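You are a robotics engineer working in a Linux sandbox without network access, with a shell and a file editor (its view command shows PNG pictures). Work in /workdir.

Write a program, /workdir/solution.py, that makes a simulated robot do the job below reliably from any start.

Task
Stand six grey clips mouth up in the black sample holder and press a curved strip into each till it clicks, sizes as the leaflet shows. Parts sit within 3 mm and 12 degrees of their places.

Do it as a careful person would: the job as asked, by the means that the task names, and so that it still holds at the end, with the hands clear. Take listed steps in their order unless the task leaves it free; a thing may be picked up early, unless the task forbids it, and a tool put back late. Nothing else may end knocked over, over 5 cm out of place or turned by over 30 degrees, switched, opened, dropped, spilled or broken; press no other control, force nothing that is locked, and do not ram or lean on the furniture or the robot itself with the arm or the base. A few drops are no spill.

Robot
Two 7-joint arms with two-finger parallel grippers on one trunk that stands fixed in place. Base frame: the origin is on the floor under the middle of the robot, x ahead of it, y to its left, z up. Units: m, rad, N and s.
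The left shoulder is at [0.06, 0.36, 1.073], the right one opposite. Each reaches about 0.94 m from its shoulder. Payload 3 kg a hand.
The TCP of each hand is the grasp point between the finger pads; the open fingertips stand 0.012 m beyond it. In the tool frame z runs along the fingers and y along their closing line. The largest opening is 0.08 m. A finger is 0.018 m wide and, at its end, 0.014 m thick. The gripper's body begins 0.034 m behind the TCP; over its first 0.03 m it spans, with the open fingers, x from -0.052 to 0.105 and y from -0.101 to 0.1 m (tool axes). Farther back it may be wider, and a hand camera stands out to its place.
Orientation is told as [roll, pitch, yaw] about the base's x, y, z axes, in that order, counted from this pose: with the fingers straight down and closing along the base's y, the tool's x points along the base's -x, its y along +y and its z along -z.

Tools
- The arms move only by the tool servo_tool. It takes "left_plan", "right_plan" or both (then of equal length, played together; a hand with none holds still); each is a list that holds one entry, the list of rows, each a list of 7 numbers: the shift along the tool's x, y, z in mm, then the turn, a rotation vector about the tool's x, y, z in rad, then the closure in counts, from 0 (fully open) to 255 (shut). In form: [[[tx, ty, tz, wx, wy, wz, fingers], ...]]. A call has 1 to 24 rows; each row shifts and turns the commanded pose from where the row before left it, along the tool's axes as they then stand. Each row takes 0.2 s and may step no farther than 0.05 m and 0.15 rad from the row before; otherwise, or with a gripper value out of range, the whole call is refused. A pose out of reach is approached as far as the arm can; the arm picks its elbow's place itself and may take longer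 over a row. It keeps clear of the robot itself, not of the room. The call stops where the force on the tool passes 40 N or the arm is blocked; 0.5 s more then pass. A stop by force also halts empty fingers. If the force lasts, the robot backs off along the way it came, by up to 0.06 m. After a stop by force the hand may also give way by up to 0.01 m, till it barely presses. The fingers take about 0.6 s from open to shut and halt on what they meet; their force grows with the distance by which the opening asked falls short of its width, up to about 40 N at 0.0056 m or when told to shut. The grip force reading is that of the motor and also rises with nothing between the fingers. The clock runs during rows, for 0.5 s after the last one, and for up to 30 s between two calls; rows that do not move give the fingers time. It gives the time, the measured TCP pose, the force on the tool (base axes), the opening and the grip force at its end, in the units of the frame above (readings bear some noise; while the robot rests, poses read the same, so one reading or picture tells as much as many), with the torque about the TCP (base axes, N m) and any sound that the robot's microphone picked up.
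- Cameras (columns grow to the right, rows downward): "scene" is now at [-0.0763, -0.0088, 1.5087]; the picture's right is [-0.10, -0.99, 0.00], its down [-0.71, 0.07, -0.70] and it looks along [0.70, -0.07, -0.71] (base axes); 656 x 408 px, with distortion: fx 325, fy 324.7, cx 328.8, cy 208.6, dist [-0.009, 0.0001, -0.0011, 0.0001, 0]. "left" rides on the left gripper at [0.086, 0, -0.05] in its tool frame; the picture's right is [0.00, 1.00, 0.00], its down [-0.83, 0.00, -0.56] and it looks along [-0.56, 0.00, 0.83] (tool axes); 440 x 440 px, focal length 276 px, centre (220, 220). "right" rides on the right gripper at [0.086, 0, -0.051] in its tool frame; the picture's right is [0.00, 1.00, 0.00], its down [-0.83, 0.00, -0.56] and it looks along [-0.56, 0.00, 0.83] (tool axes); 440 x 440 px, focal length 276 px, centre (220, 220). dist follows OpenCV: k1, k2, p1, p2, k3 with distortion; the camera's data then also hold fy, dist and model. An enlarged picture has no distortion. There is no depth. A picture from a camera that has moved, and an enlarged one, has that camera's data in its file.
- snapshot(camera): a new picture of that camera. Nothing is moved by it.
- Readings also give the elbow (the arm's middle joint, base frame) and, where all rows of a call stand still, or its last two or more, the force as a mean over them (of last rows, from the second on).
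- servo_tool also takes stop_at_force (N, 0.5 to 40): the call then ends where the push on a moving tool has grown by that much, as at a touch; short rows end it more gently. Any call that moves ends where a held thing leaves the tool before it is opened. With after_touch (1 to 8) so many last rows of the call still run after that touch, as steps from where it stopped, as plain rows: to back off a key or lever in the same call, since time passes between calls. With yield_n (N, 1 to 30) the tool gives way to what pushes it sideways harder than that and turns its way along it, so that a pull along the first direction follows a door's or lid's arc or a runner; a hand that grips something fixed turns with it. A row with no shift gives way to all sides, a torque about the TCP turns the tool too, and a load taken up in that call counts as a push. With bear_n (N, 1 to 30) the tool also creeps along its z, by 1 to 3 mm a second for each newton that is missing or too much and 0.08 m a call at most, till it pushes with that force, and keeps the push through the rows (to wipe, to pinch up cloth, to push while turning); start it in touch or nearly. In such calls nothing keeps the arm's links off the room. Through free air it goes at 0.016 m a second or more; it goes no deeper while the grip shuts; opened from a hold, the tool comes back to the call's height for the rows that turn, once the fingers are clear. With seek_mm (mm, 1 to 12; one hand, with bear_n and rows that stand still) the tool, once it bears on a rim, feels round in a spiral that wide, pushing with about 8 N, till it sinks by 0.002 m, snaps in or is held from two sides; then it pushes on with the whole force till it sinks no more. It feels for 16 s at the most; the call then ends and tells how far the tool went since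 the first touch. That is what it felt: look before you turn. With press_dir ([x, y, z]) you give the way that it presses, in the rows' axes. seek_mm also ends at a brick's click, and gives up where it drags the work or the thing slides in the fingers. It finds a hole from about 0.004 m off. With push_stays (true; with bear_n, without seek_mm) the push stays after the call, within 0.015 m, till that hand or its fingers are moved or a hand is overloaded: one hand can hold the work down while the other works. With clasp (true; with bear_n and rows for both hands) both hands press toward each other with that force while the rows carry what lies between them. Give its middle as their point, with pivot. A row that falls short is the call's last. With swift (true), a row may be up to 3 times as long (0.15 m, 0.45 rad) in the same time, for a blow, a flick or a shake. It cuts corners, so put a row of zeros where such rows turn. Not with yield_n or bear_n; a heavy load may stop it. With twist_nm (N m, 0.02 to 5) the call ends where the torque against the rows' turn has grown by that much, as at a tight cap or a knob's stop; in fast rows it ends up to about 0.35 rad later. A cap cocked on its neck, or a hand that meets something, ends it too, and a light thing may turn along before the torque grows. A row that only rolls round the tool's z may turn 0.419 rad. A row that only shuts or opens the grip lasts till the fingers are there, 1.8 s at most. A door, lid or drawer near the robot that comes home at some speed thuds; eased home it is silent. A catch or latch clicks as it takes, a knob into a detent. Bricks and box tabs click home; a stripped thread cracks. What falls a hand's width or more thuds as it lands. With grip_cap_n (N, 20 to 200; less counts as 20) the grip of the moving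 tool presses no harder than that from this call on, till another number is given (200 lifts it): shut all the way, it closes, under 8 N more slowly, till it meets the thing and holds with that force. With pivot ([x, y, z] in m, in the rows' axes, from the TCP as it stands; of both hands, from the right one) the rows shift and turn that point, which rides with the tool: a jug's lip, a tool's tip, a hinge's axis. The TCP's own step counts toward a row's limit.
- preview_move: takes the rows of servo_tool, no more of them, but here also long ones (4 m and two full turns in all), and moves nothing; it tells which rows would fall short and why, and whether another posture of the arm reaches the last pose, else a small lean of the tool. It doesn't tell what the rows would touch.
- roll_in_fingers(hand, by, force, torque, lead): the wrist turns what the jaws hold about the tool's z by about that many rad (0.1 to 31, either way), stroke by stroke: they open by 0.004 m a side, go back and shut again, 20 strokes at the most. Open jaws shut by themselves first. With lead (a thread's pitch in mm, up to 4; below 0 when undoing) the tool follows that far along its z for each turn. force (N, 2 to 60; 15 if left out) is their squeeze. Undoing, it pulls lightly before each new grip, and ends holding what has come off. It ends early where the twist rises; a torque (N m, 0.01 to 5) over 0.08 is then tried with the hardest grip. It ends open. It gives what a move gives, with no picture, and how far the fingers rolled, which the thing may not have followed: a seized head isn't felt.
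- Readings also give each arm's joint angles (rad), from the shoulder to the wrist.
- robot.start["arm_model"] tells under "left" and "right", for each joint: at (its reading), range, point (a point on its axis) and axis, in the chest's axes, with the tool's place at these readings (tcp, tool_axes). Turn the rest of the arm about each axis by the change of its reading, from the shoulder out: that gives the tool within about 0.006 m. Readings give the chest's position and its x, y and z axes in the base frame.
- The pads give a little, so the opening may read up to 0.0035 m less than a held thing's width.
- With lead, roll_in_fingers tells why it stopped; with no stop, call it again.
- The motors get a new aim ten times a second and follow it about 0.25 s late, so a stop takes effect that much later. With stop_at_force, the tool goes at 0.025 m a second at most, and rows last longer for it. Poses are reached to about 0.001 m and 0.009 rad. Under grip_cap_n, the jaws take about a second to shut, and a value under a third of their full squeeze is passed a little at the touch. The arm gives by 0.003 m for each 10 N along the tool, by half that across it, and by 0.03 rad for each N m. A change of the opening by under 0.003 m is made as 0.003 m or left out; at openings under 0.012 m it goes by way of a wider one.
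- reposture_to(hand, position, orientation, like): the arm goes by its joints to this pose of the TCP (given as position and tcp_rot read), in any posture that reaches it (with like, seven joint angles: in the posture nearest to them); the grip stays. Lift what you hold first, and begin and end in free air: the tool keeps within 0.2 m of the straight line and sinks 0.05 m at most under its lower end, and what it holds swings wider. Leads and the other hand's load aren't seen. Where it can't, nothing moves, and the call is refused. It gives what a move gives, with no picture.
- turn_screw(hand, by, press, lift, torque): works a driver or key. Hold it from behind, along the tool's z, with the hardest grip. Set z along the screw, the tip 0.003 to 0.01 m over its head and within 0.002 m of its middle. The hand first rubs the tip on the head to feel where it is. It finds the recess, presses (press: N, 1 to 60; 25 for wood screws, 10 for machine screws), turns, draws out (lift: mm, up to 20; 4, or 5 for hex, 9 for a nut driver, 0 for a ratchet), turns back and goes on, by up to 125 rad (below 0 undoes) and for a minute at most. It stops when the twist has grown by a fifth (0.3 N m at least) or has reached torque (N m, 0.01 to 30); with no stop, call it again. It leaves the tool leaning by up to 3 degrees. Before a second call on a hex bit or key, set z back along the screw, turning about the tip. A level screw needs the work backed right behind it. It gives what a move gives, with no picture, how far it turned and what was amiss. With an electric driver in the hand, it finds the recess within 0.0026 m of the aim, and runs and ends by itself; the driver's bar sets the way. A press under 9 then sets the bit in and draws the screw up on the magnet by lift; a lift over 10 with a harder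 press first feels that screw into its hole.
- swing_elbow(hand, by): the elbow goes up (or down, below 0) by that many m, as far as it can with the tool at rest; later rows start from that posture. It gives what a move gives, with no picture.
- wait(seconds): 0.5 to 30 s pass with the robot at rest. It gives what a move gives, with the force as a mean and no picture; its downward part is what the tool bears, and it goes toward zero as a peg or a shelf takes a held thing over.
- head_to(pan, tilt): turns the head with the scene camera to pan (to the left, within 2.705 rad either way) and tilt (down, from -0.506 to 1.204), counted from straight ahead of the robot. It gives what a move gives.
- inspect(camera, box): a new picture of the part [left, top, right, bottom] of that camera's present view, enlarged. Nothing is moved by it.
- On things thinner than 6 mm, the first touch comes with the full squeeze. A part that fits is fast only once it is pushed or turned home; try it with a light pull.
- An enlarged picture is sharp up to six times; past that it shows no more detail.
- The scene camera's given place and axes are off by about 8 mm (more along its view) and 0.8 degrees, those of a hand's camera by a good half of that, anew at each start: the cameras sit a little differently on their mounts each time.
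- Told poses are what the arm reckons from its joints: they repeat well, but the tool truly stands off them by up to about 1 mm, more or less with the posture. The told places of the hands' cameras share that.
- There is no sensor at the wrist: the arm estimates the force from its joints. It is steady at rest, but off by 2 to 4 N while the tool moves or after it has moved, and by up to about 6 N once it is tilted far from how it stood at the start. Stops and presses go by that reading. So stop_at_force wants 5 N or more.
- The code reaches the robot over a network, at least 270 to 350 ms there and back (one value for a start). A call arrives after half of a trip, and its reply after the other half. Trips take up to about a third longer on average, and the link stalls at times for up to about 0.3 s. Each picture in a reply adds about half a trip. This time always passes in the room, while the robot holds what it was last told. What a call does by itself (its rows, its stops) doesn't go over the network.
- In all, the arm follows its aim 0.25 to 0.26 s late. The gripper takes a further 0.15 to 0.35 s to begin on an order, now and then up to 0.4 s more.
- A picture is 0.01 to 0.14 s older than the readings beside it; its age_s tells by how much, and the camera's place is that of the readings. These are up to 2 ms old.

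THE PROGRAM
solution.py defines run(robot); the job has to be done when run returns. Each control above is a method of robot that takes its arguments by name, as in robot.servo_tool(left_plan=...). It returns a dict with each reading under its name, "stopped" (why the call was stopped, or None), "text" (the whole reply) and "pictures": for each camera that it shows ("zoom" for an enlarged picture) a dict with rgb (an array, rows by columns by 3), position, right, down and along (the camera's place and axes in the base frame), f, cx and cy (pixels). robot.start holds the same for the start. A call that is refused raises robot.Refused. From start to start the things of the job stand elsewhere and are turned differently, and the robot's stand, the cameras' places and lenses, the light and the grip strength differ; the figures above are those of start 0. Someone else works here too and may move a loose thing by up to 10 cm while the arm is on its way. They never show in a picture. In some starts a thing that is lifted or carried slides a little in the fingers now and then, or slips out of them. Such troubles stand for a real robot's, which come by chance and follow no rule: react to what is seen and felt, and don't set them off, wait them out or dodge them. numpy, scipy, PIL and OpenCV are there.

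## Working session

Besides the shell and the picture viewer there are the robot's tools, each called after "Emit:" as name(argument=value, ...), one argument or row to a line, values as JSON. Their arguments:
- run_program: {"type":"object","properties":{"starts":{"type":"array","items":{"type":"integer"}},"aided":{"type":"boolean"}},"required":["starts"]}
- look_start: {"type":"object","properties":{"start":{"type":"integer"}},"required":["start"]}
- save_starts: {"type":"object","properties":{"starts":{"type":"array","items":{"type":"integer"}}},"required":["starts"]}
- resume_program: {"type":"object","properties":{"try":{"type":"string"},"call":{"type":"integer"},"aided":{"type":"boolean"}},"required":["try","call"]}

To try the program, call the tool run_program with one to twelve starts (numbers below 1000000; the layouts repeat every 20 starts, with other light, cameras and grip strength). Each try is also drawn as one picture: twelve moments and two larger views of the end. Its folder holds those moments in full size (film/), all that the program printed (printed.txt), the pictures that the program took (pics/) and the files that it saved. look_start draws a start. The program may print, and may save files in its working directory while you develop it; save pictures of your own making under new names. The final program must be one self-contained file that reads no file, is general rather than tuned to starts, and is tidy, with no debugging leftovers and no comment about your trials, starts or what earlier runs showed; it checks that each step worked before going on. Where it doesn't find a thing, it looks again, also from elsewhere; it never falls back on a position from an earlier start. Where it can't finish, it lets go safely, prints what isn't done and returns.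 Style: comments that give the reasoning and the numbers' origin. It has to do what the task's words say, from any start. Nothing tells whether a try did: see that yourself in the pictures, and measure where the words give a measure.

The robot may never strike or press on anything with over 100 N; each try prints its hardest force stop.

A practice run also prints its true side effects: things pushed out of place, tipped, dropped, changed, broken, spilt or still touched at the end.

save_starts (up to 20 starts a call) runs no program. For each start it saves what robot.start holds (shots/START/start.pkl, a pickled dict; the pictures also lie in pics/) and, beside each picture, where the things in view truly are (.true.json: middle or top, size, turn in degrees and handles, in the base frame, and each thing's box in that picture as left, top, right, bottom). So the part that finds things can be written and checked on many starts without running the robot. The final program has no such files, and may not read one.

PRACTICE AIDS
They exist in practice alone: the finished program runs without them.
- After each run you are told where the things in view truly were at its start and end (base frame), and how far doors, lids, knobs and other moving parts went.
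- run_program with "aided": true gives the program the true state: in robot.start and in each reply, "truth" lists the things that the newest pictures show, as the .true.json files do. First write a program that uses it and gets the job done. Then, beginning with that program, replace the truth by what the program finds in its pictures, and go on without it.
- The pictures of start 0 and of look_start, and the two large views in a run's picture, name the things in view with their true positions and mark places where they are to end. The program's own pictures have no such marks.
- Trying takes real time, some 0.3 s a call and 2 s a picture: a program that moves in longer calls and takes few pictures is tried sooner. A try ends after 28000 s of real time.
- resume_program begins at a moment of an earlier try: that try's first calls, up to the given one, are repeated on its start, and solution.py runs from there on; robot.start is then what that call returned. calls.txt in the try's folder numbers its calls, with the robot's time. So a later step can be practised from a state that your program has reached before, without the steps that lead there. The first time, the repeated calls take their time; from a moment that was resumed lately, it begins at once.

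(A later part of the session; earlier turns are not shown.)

Emit:
run_program(
  starts=[106,107,108,109,110,111,112],
)

```text
start 106: the program ran to its end; ended at 668 s after 503 calls; force stops 0; side effects: none; picture: runs/056_start106/film.png
truly, at the start (base frame, m): upright grey clip middle [0.584, -0.359, 0.747], turned 78.0 degrees; upright grey clip middle [0.589, -0.189, 0.742], turned -104.0 degrees; upright grey clip middle [0.615, -0.113, 0.747], turned -50.0 degrees; upright grey clip middle [0.608, -0.276, 0.747], turned -39.0 degrees; upright grey clip middle [0.428, -0.202, 0.747], turned -51.0 degrees; upright grey clip middle [0.506, -0.199, 0.747], turned 69.0 degrees; short sample strip middle [0.662, -0.204, 0.762], turned -90.0 degrees; short sample strip middle [0.662, -0.096, 0.762], turned -90.0 degrees; medium sample strip middle [0.667, -0.24, 0.765], turned -90.0 degrees; medium sample strip middle [0.667, -0.132, 0.765], turned -90.0 degrees; long sample strip middle [0.675, -0.06, 0.768], turned -90.0 degrees; long sample strip middle [0.675, -0.168, 0.768], turned -90.0 degrees; white sample box lid flap middle [0.445, 0.11, 0.741], turned to 0.0 degrees (shut 90.0, open 0.0); white sample box left lid wing middle [0.56, 0.203, 0.741], turned to 0.0 degrees (shut 90.0, open 0.0); white sample box lid middle [0.445, 0.206, 0.741], turned to 0.0 degrees (shut 90.0, open 0.0); yellow packet middle [0.65, 0.202, 0.75], turned -85.0 degrees
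truly, at the end (base frame, m): upright grey clip middle [0.561, -0.204, 0.755], turned -90.0 degrees; upright grey clip middle [0.561, -0.239, 0.755], turned -90.0 degrees; upright grey clip middle [0.56, -0.06, 0.755], turned -90.0 degrees; upright grey clip middle [0.561, -0.168, 0.755], turned -90.0 degrees; upright grey clip middle [0.561, -0.132, 0.755], turned -90.0 degrees; upright grey clip middle [0.56, -0.096, 0.755], turned -90.0 degrees; short sample strip middle [0.567, -0.096, 0.766], turned -89.0 degrees; short sample strip middle [0.566, -0.06, 0.766], turned -90.0 degrees; medium sample strip middle [0.575, -0.167, 0.768], turned -89.0 degrees; medium sample strip middle [0.575, -0.132, 0.768], turned -90.0 degrees; long sample strip middle [0.583, -0.24, 0.77], turned -91.0 degrees; long sample strip middle [0.583, -0.204, 0.77], turned -90.0 degrees; leaflet middle [0.794, -0.18, 0.873], turned -90.0 degrees; white sample box middle [0.445, 0.412, 0.741], turned -180.0 degrees; white sample box right side middle [0.319, 0.412, 0.741], turned to 0.0 degrees (shut 90.0, open 0.0); white sample box lid flap middle [0.445, 0.11, 0.741], turned to 0.0 degrees (shut 90.0, open 0.0)
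truly, parts that move: white sample box lid flap turns from 90 (shut) to 0 (open) degrees: 0 at the start, 0 to 0 on the way, 0 at the end; white sample box left lid wing turns from 90 (shut) to 0 (open) degrees: 0 at the start, 0 to 0 on the way, 0 at the end; white sample box lid turns from 90 (shut) to 0 (open) degrees: 0 at the start, 0 to 0 on the way, 0 at the end; white sample box right side turns from 90 (shut) to 0 (open) degrees: 0 at the start, 0 to 0 on the way, 0 at the end; white sample box front wall turns from 90 (shut) to 0 (open) degrees: -0 at the start, -0 to -0 on the way, -0 at the end; white sample box back wall turns from 90 (shut) to 0 (open) degrees: -0 at the start, -0 to -0 on the way, -0 at the end

start 107: the program ran to its end; ended at 629 s after 468 calls; force stops 0; side effects: none; picture: runs/056_start107/film.png
truly, at the start (base frame, m): upright grey clip middle [0.653, -0.1, 0.747], turned -78.0 degrees; upright grey clip middle [0.61, -0.017, 0.747], turned 109.0 degrees; upright grey clip middle [0.55, -0.056, 0.747], turned 74.0 degrees; upright grey clip middle [0.644, -0.361, 0.747], turned -179.0 degrees; upright grey clip middle [0.665, -0.173, 0.747], turned -155.0 degrees; upright grey clip middle [0.655, -0.265, 0.747], turned 34.0 degrees; short sample strip middle [0.712, -0.254, 0.762], turned -90.0 degrees; short sample strip middle [0.712, -0.146, 0.762], turned -90.0 degrees; medium sample strip middle [0.717, -0.29, 0.765], turned -90.0 degrees; medium sample strip middle [0.717, -0.182, 0.765], turned -90.0 degrees; long sample strip middle [0.725, -0.11, 0.768], turned -90.0 degrees; long sample strip middle [0.725, -0.218, 0.768], turned -90.0 degrees; white sample box left lid wing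 middle [0.61, 0.153, 0.741], turned to 0.0 degrees (shut 90.0, open 0.0); yellow packet middle [0.7, 0.152, 0.75], turned -85.0 degrees; white sample box lid middle [0.495, 0.156, 0.741], turned to 0.0 degrees (shut 90.0, open 0.0); orange packet middle [0.7, 0.24, 0.75], turned -94.0 degrees
truly, at the end (base frame, m): upright grey clip middle [0.61, -0.11, 0.755], turned -90.0 degrees; upright grey clip middle [0.611, -0.289, 0.755], turned -90.0 degrees; upright grey clip middle [0.611, -0.254, 0.755], turned -90.0 degrees; upright grey clip middle [0.611, -0.218, 0.755], turned -90.0 degrees; upright grey clip middle [0.61, -0.146, 0.755], turned -90.0 degrees; upright grey clip middle [0.611, -0.181, 0.755], turned -90.0 degrees; short sample strip middle [0.616, -0.146, 0.766], turned -90.0 degrees; short sample strip middle [0.616, -0.11, 0.766], turned -90.0 degrees; medium sample strip middle [0.625, -0.218, 0.768], turned -90.0 degrees; medium sample strip middle [0.622, -0.181, 0.769], turned -90.0 degrees; long sample strip middle [0.633, -0.29, 0.77], turned -90.0 degrees; long sample strip middle [0.633, -0.254, 0.77], turned -90.0 degrees; leaflet middle [0.844, -0.23, 0.873], turned -90.0 degrees; white sample box right front ear middle [0.369, 0.469, 0.741], turned to -0.0 degrees (shut 90.0, open 0.0); white sample box right side middle [0.369, 0.362, 0.741], turned to 0.0 degrees (shut 90.0, open 0.0); white sample box lid flap middle [0.495, 0.06, 0.741], turned to 0.0 degrees (shut 90.0, open 0.0)
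truly, parts that move: white sample box left lid wing turns from 90 (shut) to 0 (open) degrees: 0 at the start, 0 to 0 on the way, 0 at the end; white sample box lid turns from 90 (shut) to 0 (open) degrees: 0 at the start, 0 to 0 on the way, 0 at the end; white sample box right front ear turns from 90 (shut) to 0 (open) degrees: -0 at the start, -0 to -0 on the way, -0 at the end; white sample box right side turns from 90 (shut) to 0 (open) degrees: 0 at the start, 0 to 0 on the way, 0 at the end; white sample box front wall turns from 90 (shut) to 0 (open) degrees: -0 at the start, -0 to -0 on the way, -0 at the end; white sample box lid flap turns from 90 (shut) to 0 (open) degrees: 0 at the start, 0 to 0 on the way, 0 at the end; white sample box right lid wing turns from 90 (shut) to 0 (open) degrees: 0 at the start, 0 to 0 on the way, 0 at the end

start 108: the program ran to its end; ended at 758 s after 568 calls; force stops 1, the hardest at 40 N; side effects: none; picture: runs/056_start108/film.png
truly, at the start (base frame, m): upright grey clip middle [0.541, -0.285, 0.747], turned -68.0 degrees; upright grey clip middle [0.599, -0.101, 0.747], turned -76.0 degrees; upright grey clip middle [0.57, 0.005, 0.755], turned 178.0 degrees; upright grey clip middle [0.643, -0.23, 0.747], turned -173.0 degrees; upright grey clip middle [0.506, -0.294, 0.747], turned -69.0 degrees; upright grey clip middle [0.562, -0.133, 0.755], turned 169.0 degrees; short sample strip middle [0.662, -0.154, 0.762], turned -90.0 degrees; short sample strip middle [0.662, -0.046, 0.762], turned -90.0 degrees; medium sample strip middle [0.667, -0.19, 0.765], turned -90.0 degrees; medium sample strip middle [0.667, -0.082, 0.765], turned -90.0 degrees; long sample strip middle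 [0.675, -0.01, 0.768], turned -90.0 degrees; long sample strip middle [0.675, -0.118, 0.768], turned -90.0 degrees; leaflet middle [0.794, -0.13, 0.873], turned -90.0 degrees; ink pad middle [0.36, -0.598, 0.828], turned 180.0 degrees; white sample box lid flap middle [0.445, 0.159, 0.741], turned to 0.0 degrees (shut 90.0, open 0.0); yellow packet middle [0.65, 0.252, 0.75], turned -85.0 degrees
truly, at the end (base frame, m): upright grey clip middle [0.561, -0.19, 0.755], turned -90.0 degrees; upright grey clip middle [0.561, -0.082, 0.755], turned -90.0 degrees; upright grey clip middle [0.56, -0.01, 0.755], turned -90.0 degrees; upright grey clip middle [0.561, -0.118, 0.755], turned -90.0 degrees; upright grey clip middle [0.561, -0.154, 0.755], turned -90.0 degrees; upright grey clip middle [0.56, -0.046, 0.755], turned -90.0 degrees; short sample strip middle [0.566, -0.046, 0.766], turned -90.0 degrees; short sample strip middle [0.566, -0.01, 0.766], turned -89.0 degrees; medium sample strip middle [0.575, -0.118, 0.768], turned -89.0 degrees; medium sample strip middle [0.575, -0.082, 0.768], turned -89.0 degrees; long sample strip middle [0.583, -0.19, 0.77], turned -89.0 degrees; long sample strip middle [0.583, -0.154, 0.77], turned -90.0 degrees; leaflet middle [0.794, -0.13, 0.873], turned -90.0 degrees; white sample box middle [0.445, 0.462, 0.741], turned -180.0 degrees; white sample box back wall middle [0.445, 0.356, 0.741], turned to -0.0 degrees (shut 90.0, open 0.0); white sample box right side middle [0.319, 0.462, 0.741], turned to 0.0 degrees (shut 90.0, open 0.0)
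truly, parts that move: white sample box lid flap turns from 90 (shut) to 0 (open) degrees: 0 at the start, 0 to 0 on the way, 0 at the end; white sample box back wall turns from 90 (shut) to 0 (open) degrees: -0 at the start, -0 to -0 on the way, -0 at the end; white sample box right side turns from 90 (shut) to 0 (open) degrees: 0 at the start, 0 to 0 on the way, 0 at the end; white sample box right back ear turns from 90 (shut) to 0 (open) degrees: 0 at the start, 0 to 0 on the way, 0 at the end; white sample box left lid wing turns from 90 (shut) to 0 (open) degrees: 0 at the start, 0 to 0 on the way, 0 at the end

start 109: the program ran to its end; ended at 736 s after 530 calls; force stops 1, the hardest at 40 N; side effects: none; picture: runs/056_start109/film.png
truly, at the start (base frame, m): upright grey clip middle [0.724, -0.023, 0.747], turned -109.0 degrees; upright grey clip middle [0.685, -0.149, 0.747], turned 108.0 degrees; upright grey clip middle [0.68, 0.033, 0.747], turned 53.0 degrees; upright grey clip middle [0.549, -0.231, 0.742], turned 99.0 degrees; upright grey clip middle [0.612, -0.191, 0.747], turned -165.0 degrees; upright grey clip middle [0.729, -0.209, 0.747], turned -161.0 degrees; short sample strip middle [0.762, -0.204, 0.762], turned -90.0 degrees; short sample strip middle [0.762, -0.096, 0.762], turned -90.0 degrees; medium sample strip middle [0.767, -0.24, 0.765], turned -90.0 degrees; medium sample strip middle [0.767, -0.132, 0.765], turned -90.0 degrees; long sample strip middle [0.775, -0.06, 0.768], turned -90.0 degrees; long sample strip middle [0.775, -0.168, 0.768], turned -90.0 degrees; white sample box lid flap middle [0.545, 0.11, 0.741], turned to 0.0 degrees (shut 90.0, open 0.0); white sample box lid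 middle [0.545, 0.206, 0.741], turned to 0.0 degrees (shut 90.0, open 0.0); ink pad middle [0.46, -0.648, 0.828], turned -180.0 degrees; white sample box left lid wing middle [0.66, 0.203, 0.741], turned to 0.0 degrees (shut 90.0, open 0.0)
truly, at the end (base frame, m): upright grey clip middle [0.66, -0.059, 0.755], turned -90.0 degrees; upright grey clip middle [0.66, -0.096, 0.755], turned -90.0 degrees; upright grey clip middle [0.661, -0.204, 0.755], turned -90.0 degrees; upright grey clip middle [0.661, -0.239, 0.755], turned -90.0 degrees; upright grey clip middle [0.66, -0.131, 0.755], turned -90.0 degrees; upright grey clip middle [0.661, -0.168, 0.755], turned -90.0 degrees; short sample strip middle [0.666, -0.096, 0.766], turned -90.0 degrees; short sample strip middle [0.666, -0.059, 0.766], turned -90.0 degrees; medium sample strip middle [0.675, -0.168, 0.768], turned -90.0 degrees; medium sample strip middle [0.672, -0.131, 0.769], turned -90.0 degrees; long sample strip middle [0.683, -0.239, 0.77], turned -90.0 degrees; long sample strip middle [0.683, -0.204, 0.77], turned -90.0 degrees; leaflet middle [0.894, -0.18, 0.873], turned -90.0 degrees; white sample box right side middle [0.419, 0.412, 0.741], turned to 0.0 degrees (shut 90.0, open 0.0); white sample box lid flap middle [0.545, 0.11, 0.741], turned to 0.0 degrees (shut 90.0, open 0.0); white sample box right front ear middle [0.419, 0.519, 0.741], turned to -0.0 degrees (shut 90.0, open 0.0)
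truly, parts that move: white sample box lid flap turns from 90 (shut) to 0 (open) degrees: 0 at the start, 0 to 0 on the way, 0 at the end; white sample box lid turns from 90 (shut) to 0 (open) degrees: 0 at the start, 0 to 0 on the way, 0 at the end; white sample box left lid wing turns from 90 (shut) to 0 (open) degrees: 0 at the start, 0 to 0 on the way, 0 at the end; white sample box right side turns from 90 (shut) to 0 (open) degrees: 0 at the start, 0 to 0 on the way, 0 at the end; white sample box right front ear turns from 90 (shut) to 0 (open) degrees: -0 at the start, -0 to -0 on the way, -0 at the end; white sample box right back ear turns from 90 (shut) to 0 (open) degrees: 0 at the start, 0 to 0 on the way, 0 at the end

start 110: the program ran to its end; ended at 648 s after 484 calls; force stops 0; side effects: none; picture: runs/056_start110/film.png
truly, at the start (base frame, m): upright grey clip middle [0.567, 0.013, 0.747], turned 9.0 degrees; upright grey clip middle [0.671, 0.037, 0.747], turned 142.0 degrees; upright grey clip middle [0.581, 0.067, 0.747], turned -158.0 degrees; upright grey clip middle [0.641, -0.18, 0.747], turned -15.0 degrees; upright grey clip middle [0.658, -0.037, 0.747], turned 61.0 degrees; short sample strip middle [0.712, -0.154, 0.762], turned -90.0 degrees; short sample strip middle [0.712, -0.046, 0.762], turned -90.0 degrees; medium sample strip middle [0.717, -0.19, 0.765], turned -90.0 degrees; medium sample strip middle [0.717, -0.082, 0.765], turned -90.0 degrees; long sample strip middle [0.725, -0.01, 0.768], turned -90.0 degrees; long sample strip middle [0.725, -0.118, 0.768], turned -90.0 degrees; white sample box left lid wing middle [0.61, 0.253, 0.741], turned to 0.0 degrees (shut 90.0, open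 0.0); yellow packet middle [0.7, 0.252, 0.75], turned -85.0 degrees; white sample box lid flap middle [0.495, 0.16, 0.741], turned to 0.0 degrees (shut 90.0, open 0.0); white sample box lid middle [0.495, 0.256, 0.741], turned to 0.0 degrees (shut 90.0, open 0.0); orange packet middle [0.7, 0.34, 0.75], turned -94.0 degrees
truly, at the end (base frame, m): upright grey clip middle [0.61, -0.01, 0.755], turned -90.0 degrees; upright grey clip middle [0.611, -0.189, 0.755], turned -90.0 degrees; upright grey clip middle [0.611, -0.118, 0.755], turned -90.0 degrees; upright grey clip middle [0.611, -0.154, 0.755], turned -90.0 degrees; upright grey clip middle [0.611, -0.082, 0.755], turned -90.0 degrees; upright grey clip middle [0.611, -0.046, 0.755], turned -90.0 degrees; short sample strip middle [0.619, -0.046, 0.765], turned -89.0 degrees; short sample strip middle [0.616, -0.01, 0.766], turned -90.0 degrees; medium sample strip middle [0.625, -0.118, 0.768], turned -90.0 degrees; medium sample strip middle [0.625, -0.082, 0.768], turned -90.0 degrees; long sample strip middle [0.633, -0.189, 0.77], turned -90.0 degrees; long sample strip middle [0.633, -0.154, 0.77], turned -90.0 degrees; leaflet middle [0.844, -0.13, 0.873], turned -90.0 degrees; white sample box right side middle [0.369, 0.462, 0.741], turned to 0.0 degrees (shut 90.0, open 0.0); white sample box right back ear middle [0.369, 0.357, 0.741], turned to 0.0 degrees (shut 90.0, open 0.0); white sample box lid flap middle [0.495, 0.16, 0.741], turned to 0.0 degrees (shut 90.0, open 0.0)
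truly, parts that move: white sample box left lid wing turns from 90 (shut) to 0 (open) degrees: 0 at the start, 0 to 0 on the way, 0 at the end; white sample box lid flap turns from 90 (shut) to 0 (open) degrees: 0 at the start, 0 to 0 on the way, 0 at the end; white sample box lid turns from 90 (shut) to 0 (open) degrees: 0 at the start, 0 to 0 on the way, 0 at the end; white sample box right side turns from 90 (shut) to 0 (open) degrees: 0 at the start, 0 to 0 on the way, 0 at the end; white sample box right back ear turns from 90 (shut) to 0 (open) degrees: 0 at the start, 0 to 0 on the way, 0 at the end; white sample box back wall turns from 90 (shut) to 0 (open) degrees: -0 at the start, -0 to -0 on the way, -0 at the end; white sample box right front ear turns from 90 (shut) to 0 (open) degrees: -0 at the start, -0 to -0 on the way, -0 at the end; white sample box right lid wing turns from 90 (shut) to 0 (open) degrees: 0 at the start, 0 to 0 on the way, 0 at the end

start 111: the program ran to its end; ended at 642 s after 472 calls; force stops 0; side effects: none; picture: runs/056_start111/film.png
truly, at the start (base frame, m): upright grey clip middle [0.66, 0.04, 0.747], turned -18.0 degrees; upright grey clip middle [0.564, 0.047, 0.747], turned -14.0 degrees; upright grey clip middle [0.639, -0.283, 0.747], turned 161.0 degrees; upright grey clip middle [0.494, -0.161, 0.747], turned 174.0 degrees; upright grey clip middle [0.49, 0.029, 0.747], turned -64.0 degrees; upright grey clip middle [0.486, -0.018, 0.747], turned -61.0 degrees; short sample strip middle [0.712, -0.154, 0.762], turned -90.0 degrees; short sample strip middle [0.712, -0.046, 0.762], turned -90.0 degrees; medium sample strip middle [0.717, -0.19, 0.765], turned -90.0 degrees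; medium sample strip middle [0.717, -0.082, 0.765], turned -90.0 degrees; long sample strip middle [0.725, -0.01, 0.768], turned -90.0 degrees; long sample strip middle [0.725, -0.118, 0.768], turned -90.0 degrees; white sample box lid flap middle [0.495, 0.16, 0.741], turned to 0.0 degrees (shut 90.0, open 0.0); white sample box left lid wing middle [0.61, 0.253, 0.741], turned to 0.0 degrees (shut 90.0, open 0.0); yellow packet middle [0.7, 0.252, 0.75], turned -85.0 degrees; white sample box lid middle [0.495, 0.256, 0.741], turned to 0.0 degrees (shut 90.0, open 0.0)
truly, at the end (base frame, m): upright grey clip middle [0.61, -0.009, 0.755], turned -90.0 degrees; upright grey clip middle [0.61, -0.046, 0.755], turned -90.0 degrees; upright grey clip middle [0.611, -0.154, 0.755], turned -90.0 degrees; upright grey clip middle [0.611, -0.118, 0.755], turned -90.0 degrees; upright grey clip middle [0.611, -0.19, 0.755], turned -90.0 degrees; upright grey clip middle [0.611, -0.081, 0.755], turned -90.0 degrees; short sample strip middle [0.616, -0.046, 0.766], turned -90.0 degrees; short sample strip middle [0.617, -0.009, 0.766], turned -90.0 degrees; medium sample strip middle [0.625, -0.118, 0.768], turned -90.0 degrees; medium sample strip middle [0.625, -0.081, 0.768], turned -90.0 degrees; long sample strip middle [0.633, -0.19, 0.77], turned -90.0 degrees; long sample strip middle [0.633, -0.154, 0.77], turned -90.0 degrees; leaflet middle [0.844, -0.13, 0.873], turned -90.0 degrees; white sample box right side middle [0.369, 0.462, 0.741], turned to 0.0 degrees (shut 90.0, open 0.0); white sample box right back ear middle [0.369, 0.357, 0.741], turned to 0.0 degrees (shut 90.0, open 0.0); white sample box lid flap middle [0.495, 0.16, 0.741], turned to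 0.0 degrees (shut 90.0, open 0.0)
truly, parts that move: white sample box lid flap turns from 90 (shut) to 0 (open) degrees: 0 at the start, 0 to 0 on the way, 0 at the end; white sample box left lid wing turns from 90 (shut) to 0 (open) degrees: 0 at the start, 0 to 0 on the way, 0 at the end; white sample box lid turns from 90 (shut) to 0 (open) degrees: 0 at the start, 0 to 0 on the way, 0 at the end; white sample box right side turns from 90 (shut) to 0 (open) degrees: 0 at the start, 0 to 0 on the way, 0 at the end; white sample box right back ear turns from 90 (shut) to 0 (open) degrees: 0 at the start, 0 to 0 on the way, 0 at the end; white sample box back wall turns from 90 (shut) to 0 (open) degrees: -0 at the start, -0 to -0 on the way, -0 at the end; white sample box right lid wing turns from 90 (shut) to 0 (open) degrees: 0 at the start, 0 to 0 on the way, 0 at the end

start 112: the program ran to its end; ended at 817 s after 596 calls; force stops 0; side effects: none; picture: runs/056_start112/film.png
truly, at the start (base frame, m): upright grey clip middle [0.526, 0.047, 0.747], turned 32.0 degrees; upright grey clip middle [0.436, -0.007, 0.747], turned 108.0 degrees; upright grey clip middle [0.616, -0.036, 0.747], turned -66.0 degrees; upright grey clip middle [0.616, -0.144, 0.747], turned -55.0 degrees; upright grey clip middle [0.547, -0.113, 0.755], turned -102.0 degrees; upright grey clip middle [0.602, -0.27, 0.747], turned 31.0 degrees; short sample strip middle [0.662, -0.154, 0.762], turned -90.0 degrees; short sample strip middle [0.662, -0.046, 0.762], turned -90.0 degrees; medium sample strip middle [0.667, -0.19, 0.765], turned -90.0 degrees; medium sample strip middle [0.667, -0.082, 0.765], turned -90.0 degrees; long sample strip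 middle [0.675, -0.01, 0.768], turned -90.0 degrees; long sample strip middle [0.675, -0.118, 0.768], turned -90.0 degrees; white sample box lid flap middle [0.445, 0.16, 0.741], turned to 0.0 degrees (shut 90.0, open 0.0); white sample box left lid wing middle [0.56, 0.253, 0.741], turned to 0.0 degrees (shut 90.0, open 0.0); white sample box lid middle [0.445, 0.256, 0.741], turned to 0.0 degrees (shut 90.0, open 0.0); yellow packet middle [0.65, 0.252, 0.75], turned -85.0 degrees
truly, at the end (base frame, m): upright grey clip middle [0.561, -0.082, 0.755], turned -90.0 degrees; upright grey clip middle [0.561, -0.154, 0.755], turned -90.0 degrees; upright grey clip middle [0.56, -0.046, 0.755], turned -90.0 degrees; upright grey clip middle [0.561, -0.189, 0.755], turned -90.0 degrees; upright grey clip middle [0.56, -0.009, 0.755], turned -90.0 degrees; upright grey clip middle [0.56, -0.118, 0.755], turned -90.0 degrees; short sample strip middle [0.566, -0.046, 0.766], turned -90.0 degrees; short sample strip middle [0.567, -0.009, 0.766], turned -91.0 degrees; medium sample strip middle [0.572, -0.118, 0.77], turned -90.0 degrees; medium sample strip middle [0.575, -0.082, 0.768], turned -90.0 degrees; long sample strip middle [0.583, -0.189, 0.77], turned -90.0 degrees; long sample strip middle [0.583, -0.154, 0.77], turned -90.0 degrees; leaflet middle [0.794, -0.13, 0.873], turned -90.0 degrees; white sample box lid flap middle [0.445, 0.16, 0.741], turned to 0.0 degrees (shut 90.0, open 0.0); white sample box middle [0.445, 0.462, 0.741], turned -180.0 degrees; white sample box back wall middle [0.445, 0.356, 0.741], turned to -0.0 degrees (shut 90.0, open 0.0)
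truly, parts that move: white sample box lid flap turns from 90 (shut) to 0 (open) degrees: 0 at the start, 0 to 0 on the way, 0 at the end; white sample box left lid wing turns from 90 (shut) to 0 (open) degrees: 0 at the start, 0 to 0 on the way, 0 at the end; white sample box lid turns from 90 (shut) to 0 (open) degrees: 0 at the start, 0 to 0 on the way, 0 at the end; white sample box back wall turns from 90 (shut) to 0 (open) degrees: -0 at the start, -0 to -0 on the way, -0 at the end; white sample box right side turns from 90 (shut) to 0 (open) degrees: 0 at the start, 0 to 0 on the way, 0 at the end; white sample box right back ear turns from 90 (shut) to 0 (open) degrees: 0 at the start, 0 to 0 on the way, 0 at the end; white sample box right lid wing turns from 90 (shut) to 0 (open) degrees: 0 at the start, 0 to 0 on the way, 0 at the end
```

```bash
cd /workdir; cat > dev/sum.sh <<'E'
#!/bin/sh
for d in runs/$1_*; do echo "--- $d $(grep -c 'enter_clip.*True' $d/out.txt)/$(grep -c 'enter_clip' $d/out.txt) entries; snaps $(grep -c 'press_home -> True' $d/out.txt)/$(grep -c 'press_home' $d/out.txt)"
grep  "SETBACK\|CONTACT\|ABORT\|HEARD [^s]\|swing_el.*-150\|Traceback\|Error\|NONE\|passed its" $d/out.txt | sed 's/; the commanded pose is now the measured one//' | cut -c1-150; cat $d/printed.txt; done
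E
dev/sum.sh 056; for s in 108 109; do grep -B7 -A2 "passed its" runs/056_start$s/out.txt | cut -c1-130; done
```

```text
--- runs/056_start106 6/6 entries; snaps 6/6
--- runs/056_start107 6/6 entries; snaps 6/6
--- runs/056_start108 6/6 entries; snaps 6/6
 329.1 SETBACK the right arm was stopped: stopped in row 6 (right hand): the held thing left the tool q 0.77
 712.9 STOP right [656.9  -9.6 774.2] [0.2 2.1 0.7]  the force on the tool passed its limit at 40 N (the readings are
--- runs/056_start109 6/8 entries; snaps 6/6
 264.1 STOP right [ 689.1 -311.5  753.5] [-0.4 -0.3  0. ]  the force on the tool passed its limit at 40 N (the readings are
--- runs/056_start110 6/6 entries; snaps 6/6
 202.5 SETBACK the fingers have met something beside the clip q 0.87
--- runs/056_start111 6/6 entries; snaps 6/6
--- runs/056_start112 6/6 entries; snaps 6/6
 188.8 SETBACK the right arm was stopped: stopped in row 7 (right hand): the held thing left the tool q 0.84
 433.7 SETBACK the right arm was stopped: stopped in row 23 (right hand): the held thing left the tool q 0.92
 695.7   press  foot [-0.21 -0.4   1.71] F [-0.4  0.4 10.7] pitch -0.3 
 695.7 press_home -> True F=[-0.4  0.4 10.7] foot z 1.7 (0.0s)
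 699.9 seen_fitted -> True long strip 4 q=0.97 [-0.95 -0.5   0.   -0.01  4.47 -0.11] (0.0s)
 699.9 == STEP long strip 5
 699.9 next_move -> long strip at [672.48  -9.19 769.74] up=[-0.05 -0.    1.  ] yaw=0 slack 0.0: w=7.4 pick [656.88  -9.23 774.17 
 709.0 align -> [-0.02 -0.19  0.21] (0.0s)
 711.7 lower -> 31.1/32.0 F=[-0.7  1.8  1.4] (0.0s)
 712.9 STOP right [656.9  -9.6 774.2] [0.2 2.1 0.7]  the force on the tool passed its limit at 40 N (the readings are
 714.4 pick -> q=0.93 [672.58  -9.36 769.74] w=6.7 dev [ 0.08  0.   -0.04  0.    0.13  0.  ] j [0.644, 0.806, -0.119, 1.663, 0.079
 714.4 carry long strip tip height 78 legs [3, 1]
 245.5 seen_fitted -> True clip 2 q=0.84 [-0.43 -0.05  0.   -0.54  0.17 -0.02] (0.0s)
 245.5 == STEP clip 3
 245.5 next_move -> clip at [ 728.21 -209.65  746.74] up=[0. 0. 1.] yaw=-161 slack 0.0: w=4.4 pick [ 721.6  -211.97  753.49   19.3
 252.9 align -> [ 0.39  0.45 -0.2 ] (0.0s)
 254.8 lower -> 16.4/16.4 F=[ 0.5 -0.6  0.1] (0.0s)
 257.8 pick -> q=0.86 [ 727.69 -209.33  746.74] w=3.5 dev [-0.08  0.   -0.1   0.   -0.22  0.  ] j [0.101, 0.836, 0.131, 1.651, -0.
 257.8 carry clip tip height 24 legs [3, 1]
 264.1 STOP right [ 689.1 -311.5  753.5] [-0.4 -0.3  0. ]  the force on the tool passed its limit at 40 N (the readings are
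 264.1 lower -> 12.2/20.0 F=[-0.4 -0.3  0. ] foot [ 33.02 -64.96  -8.09] (0.0s)
 271.3 swing_elbow -> (400, [-0.185, 0.707, 0.265, 1.873, -0.3, 0.599, -0.784]) (0.0s)
```

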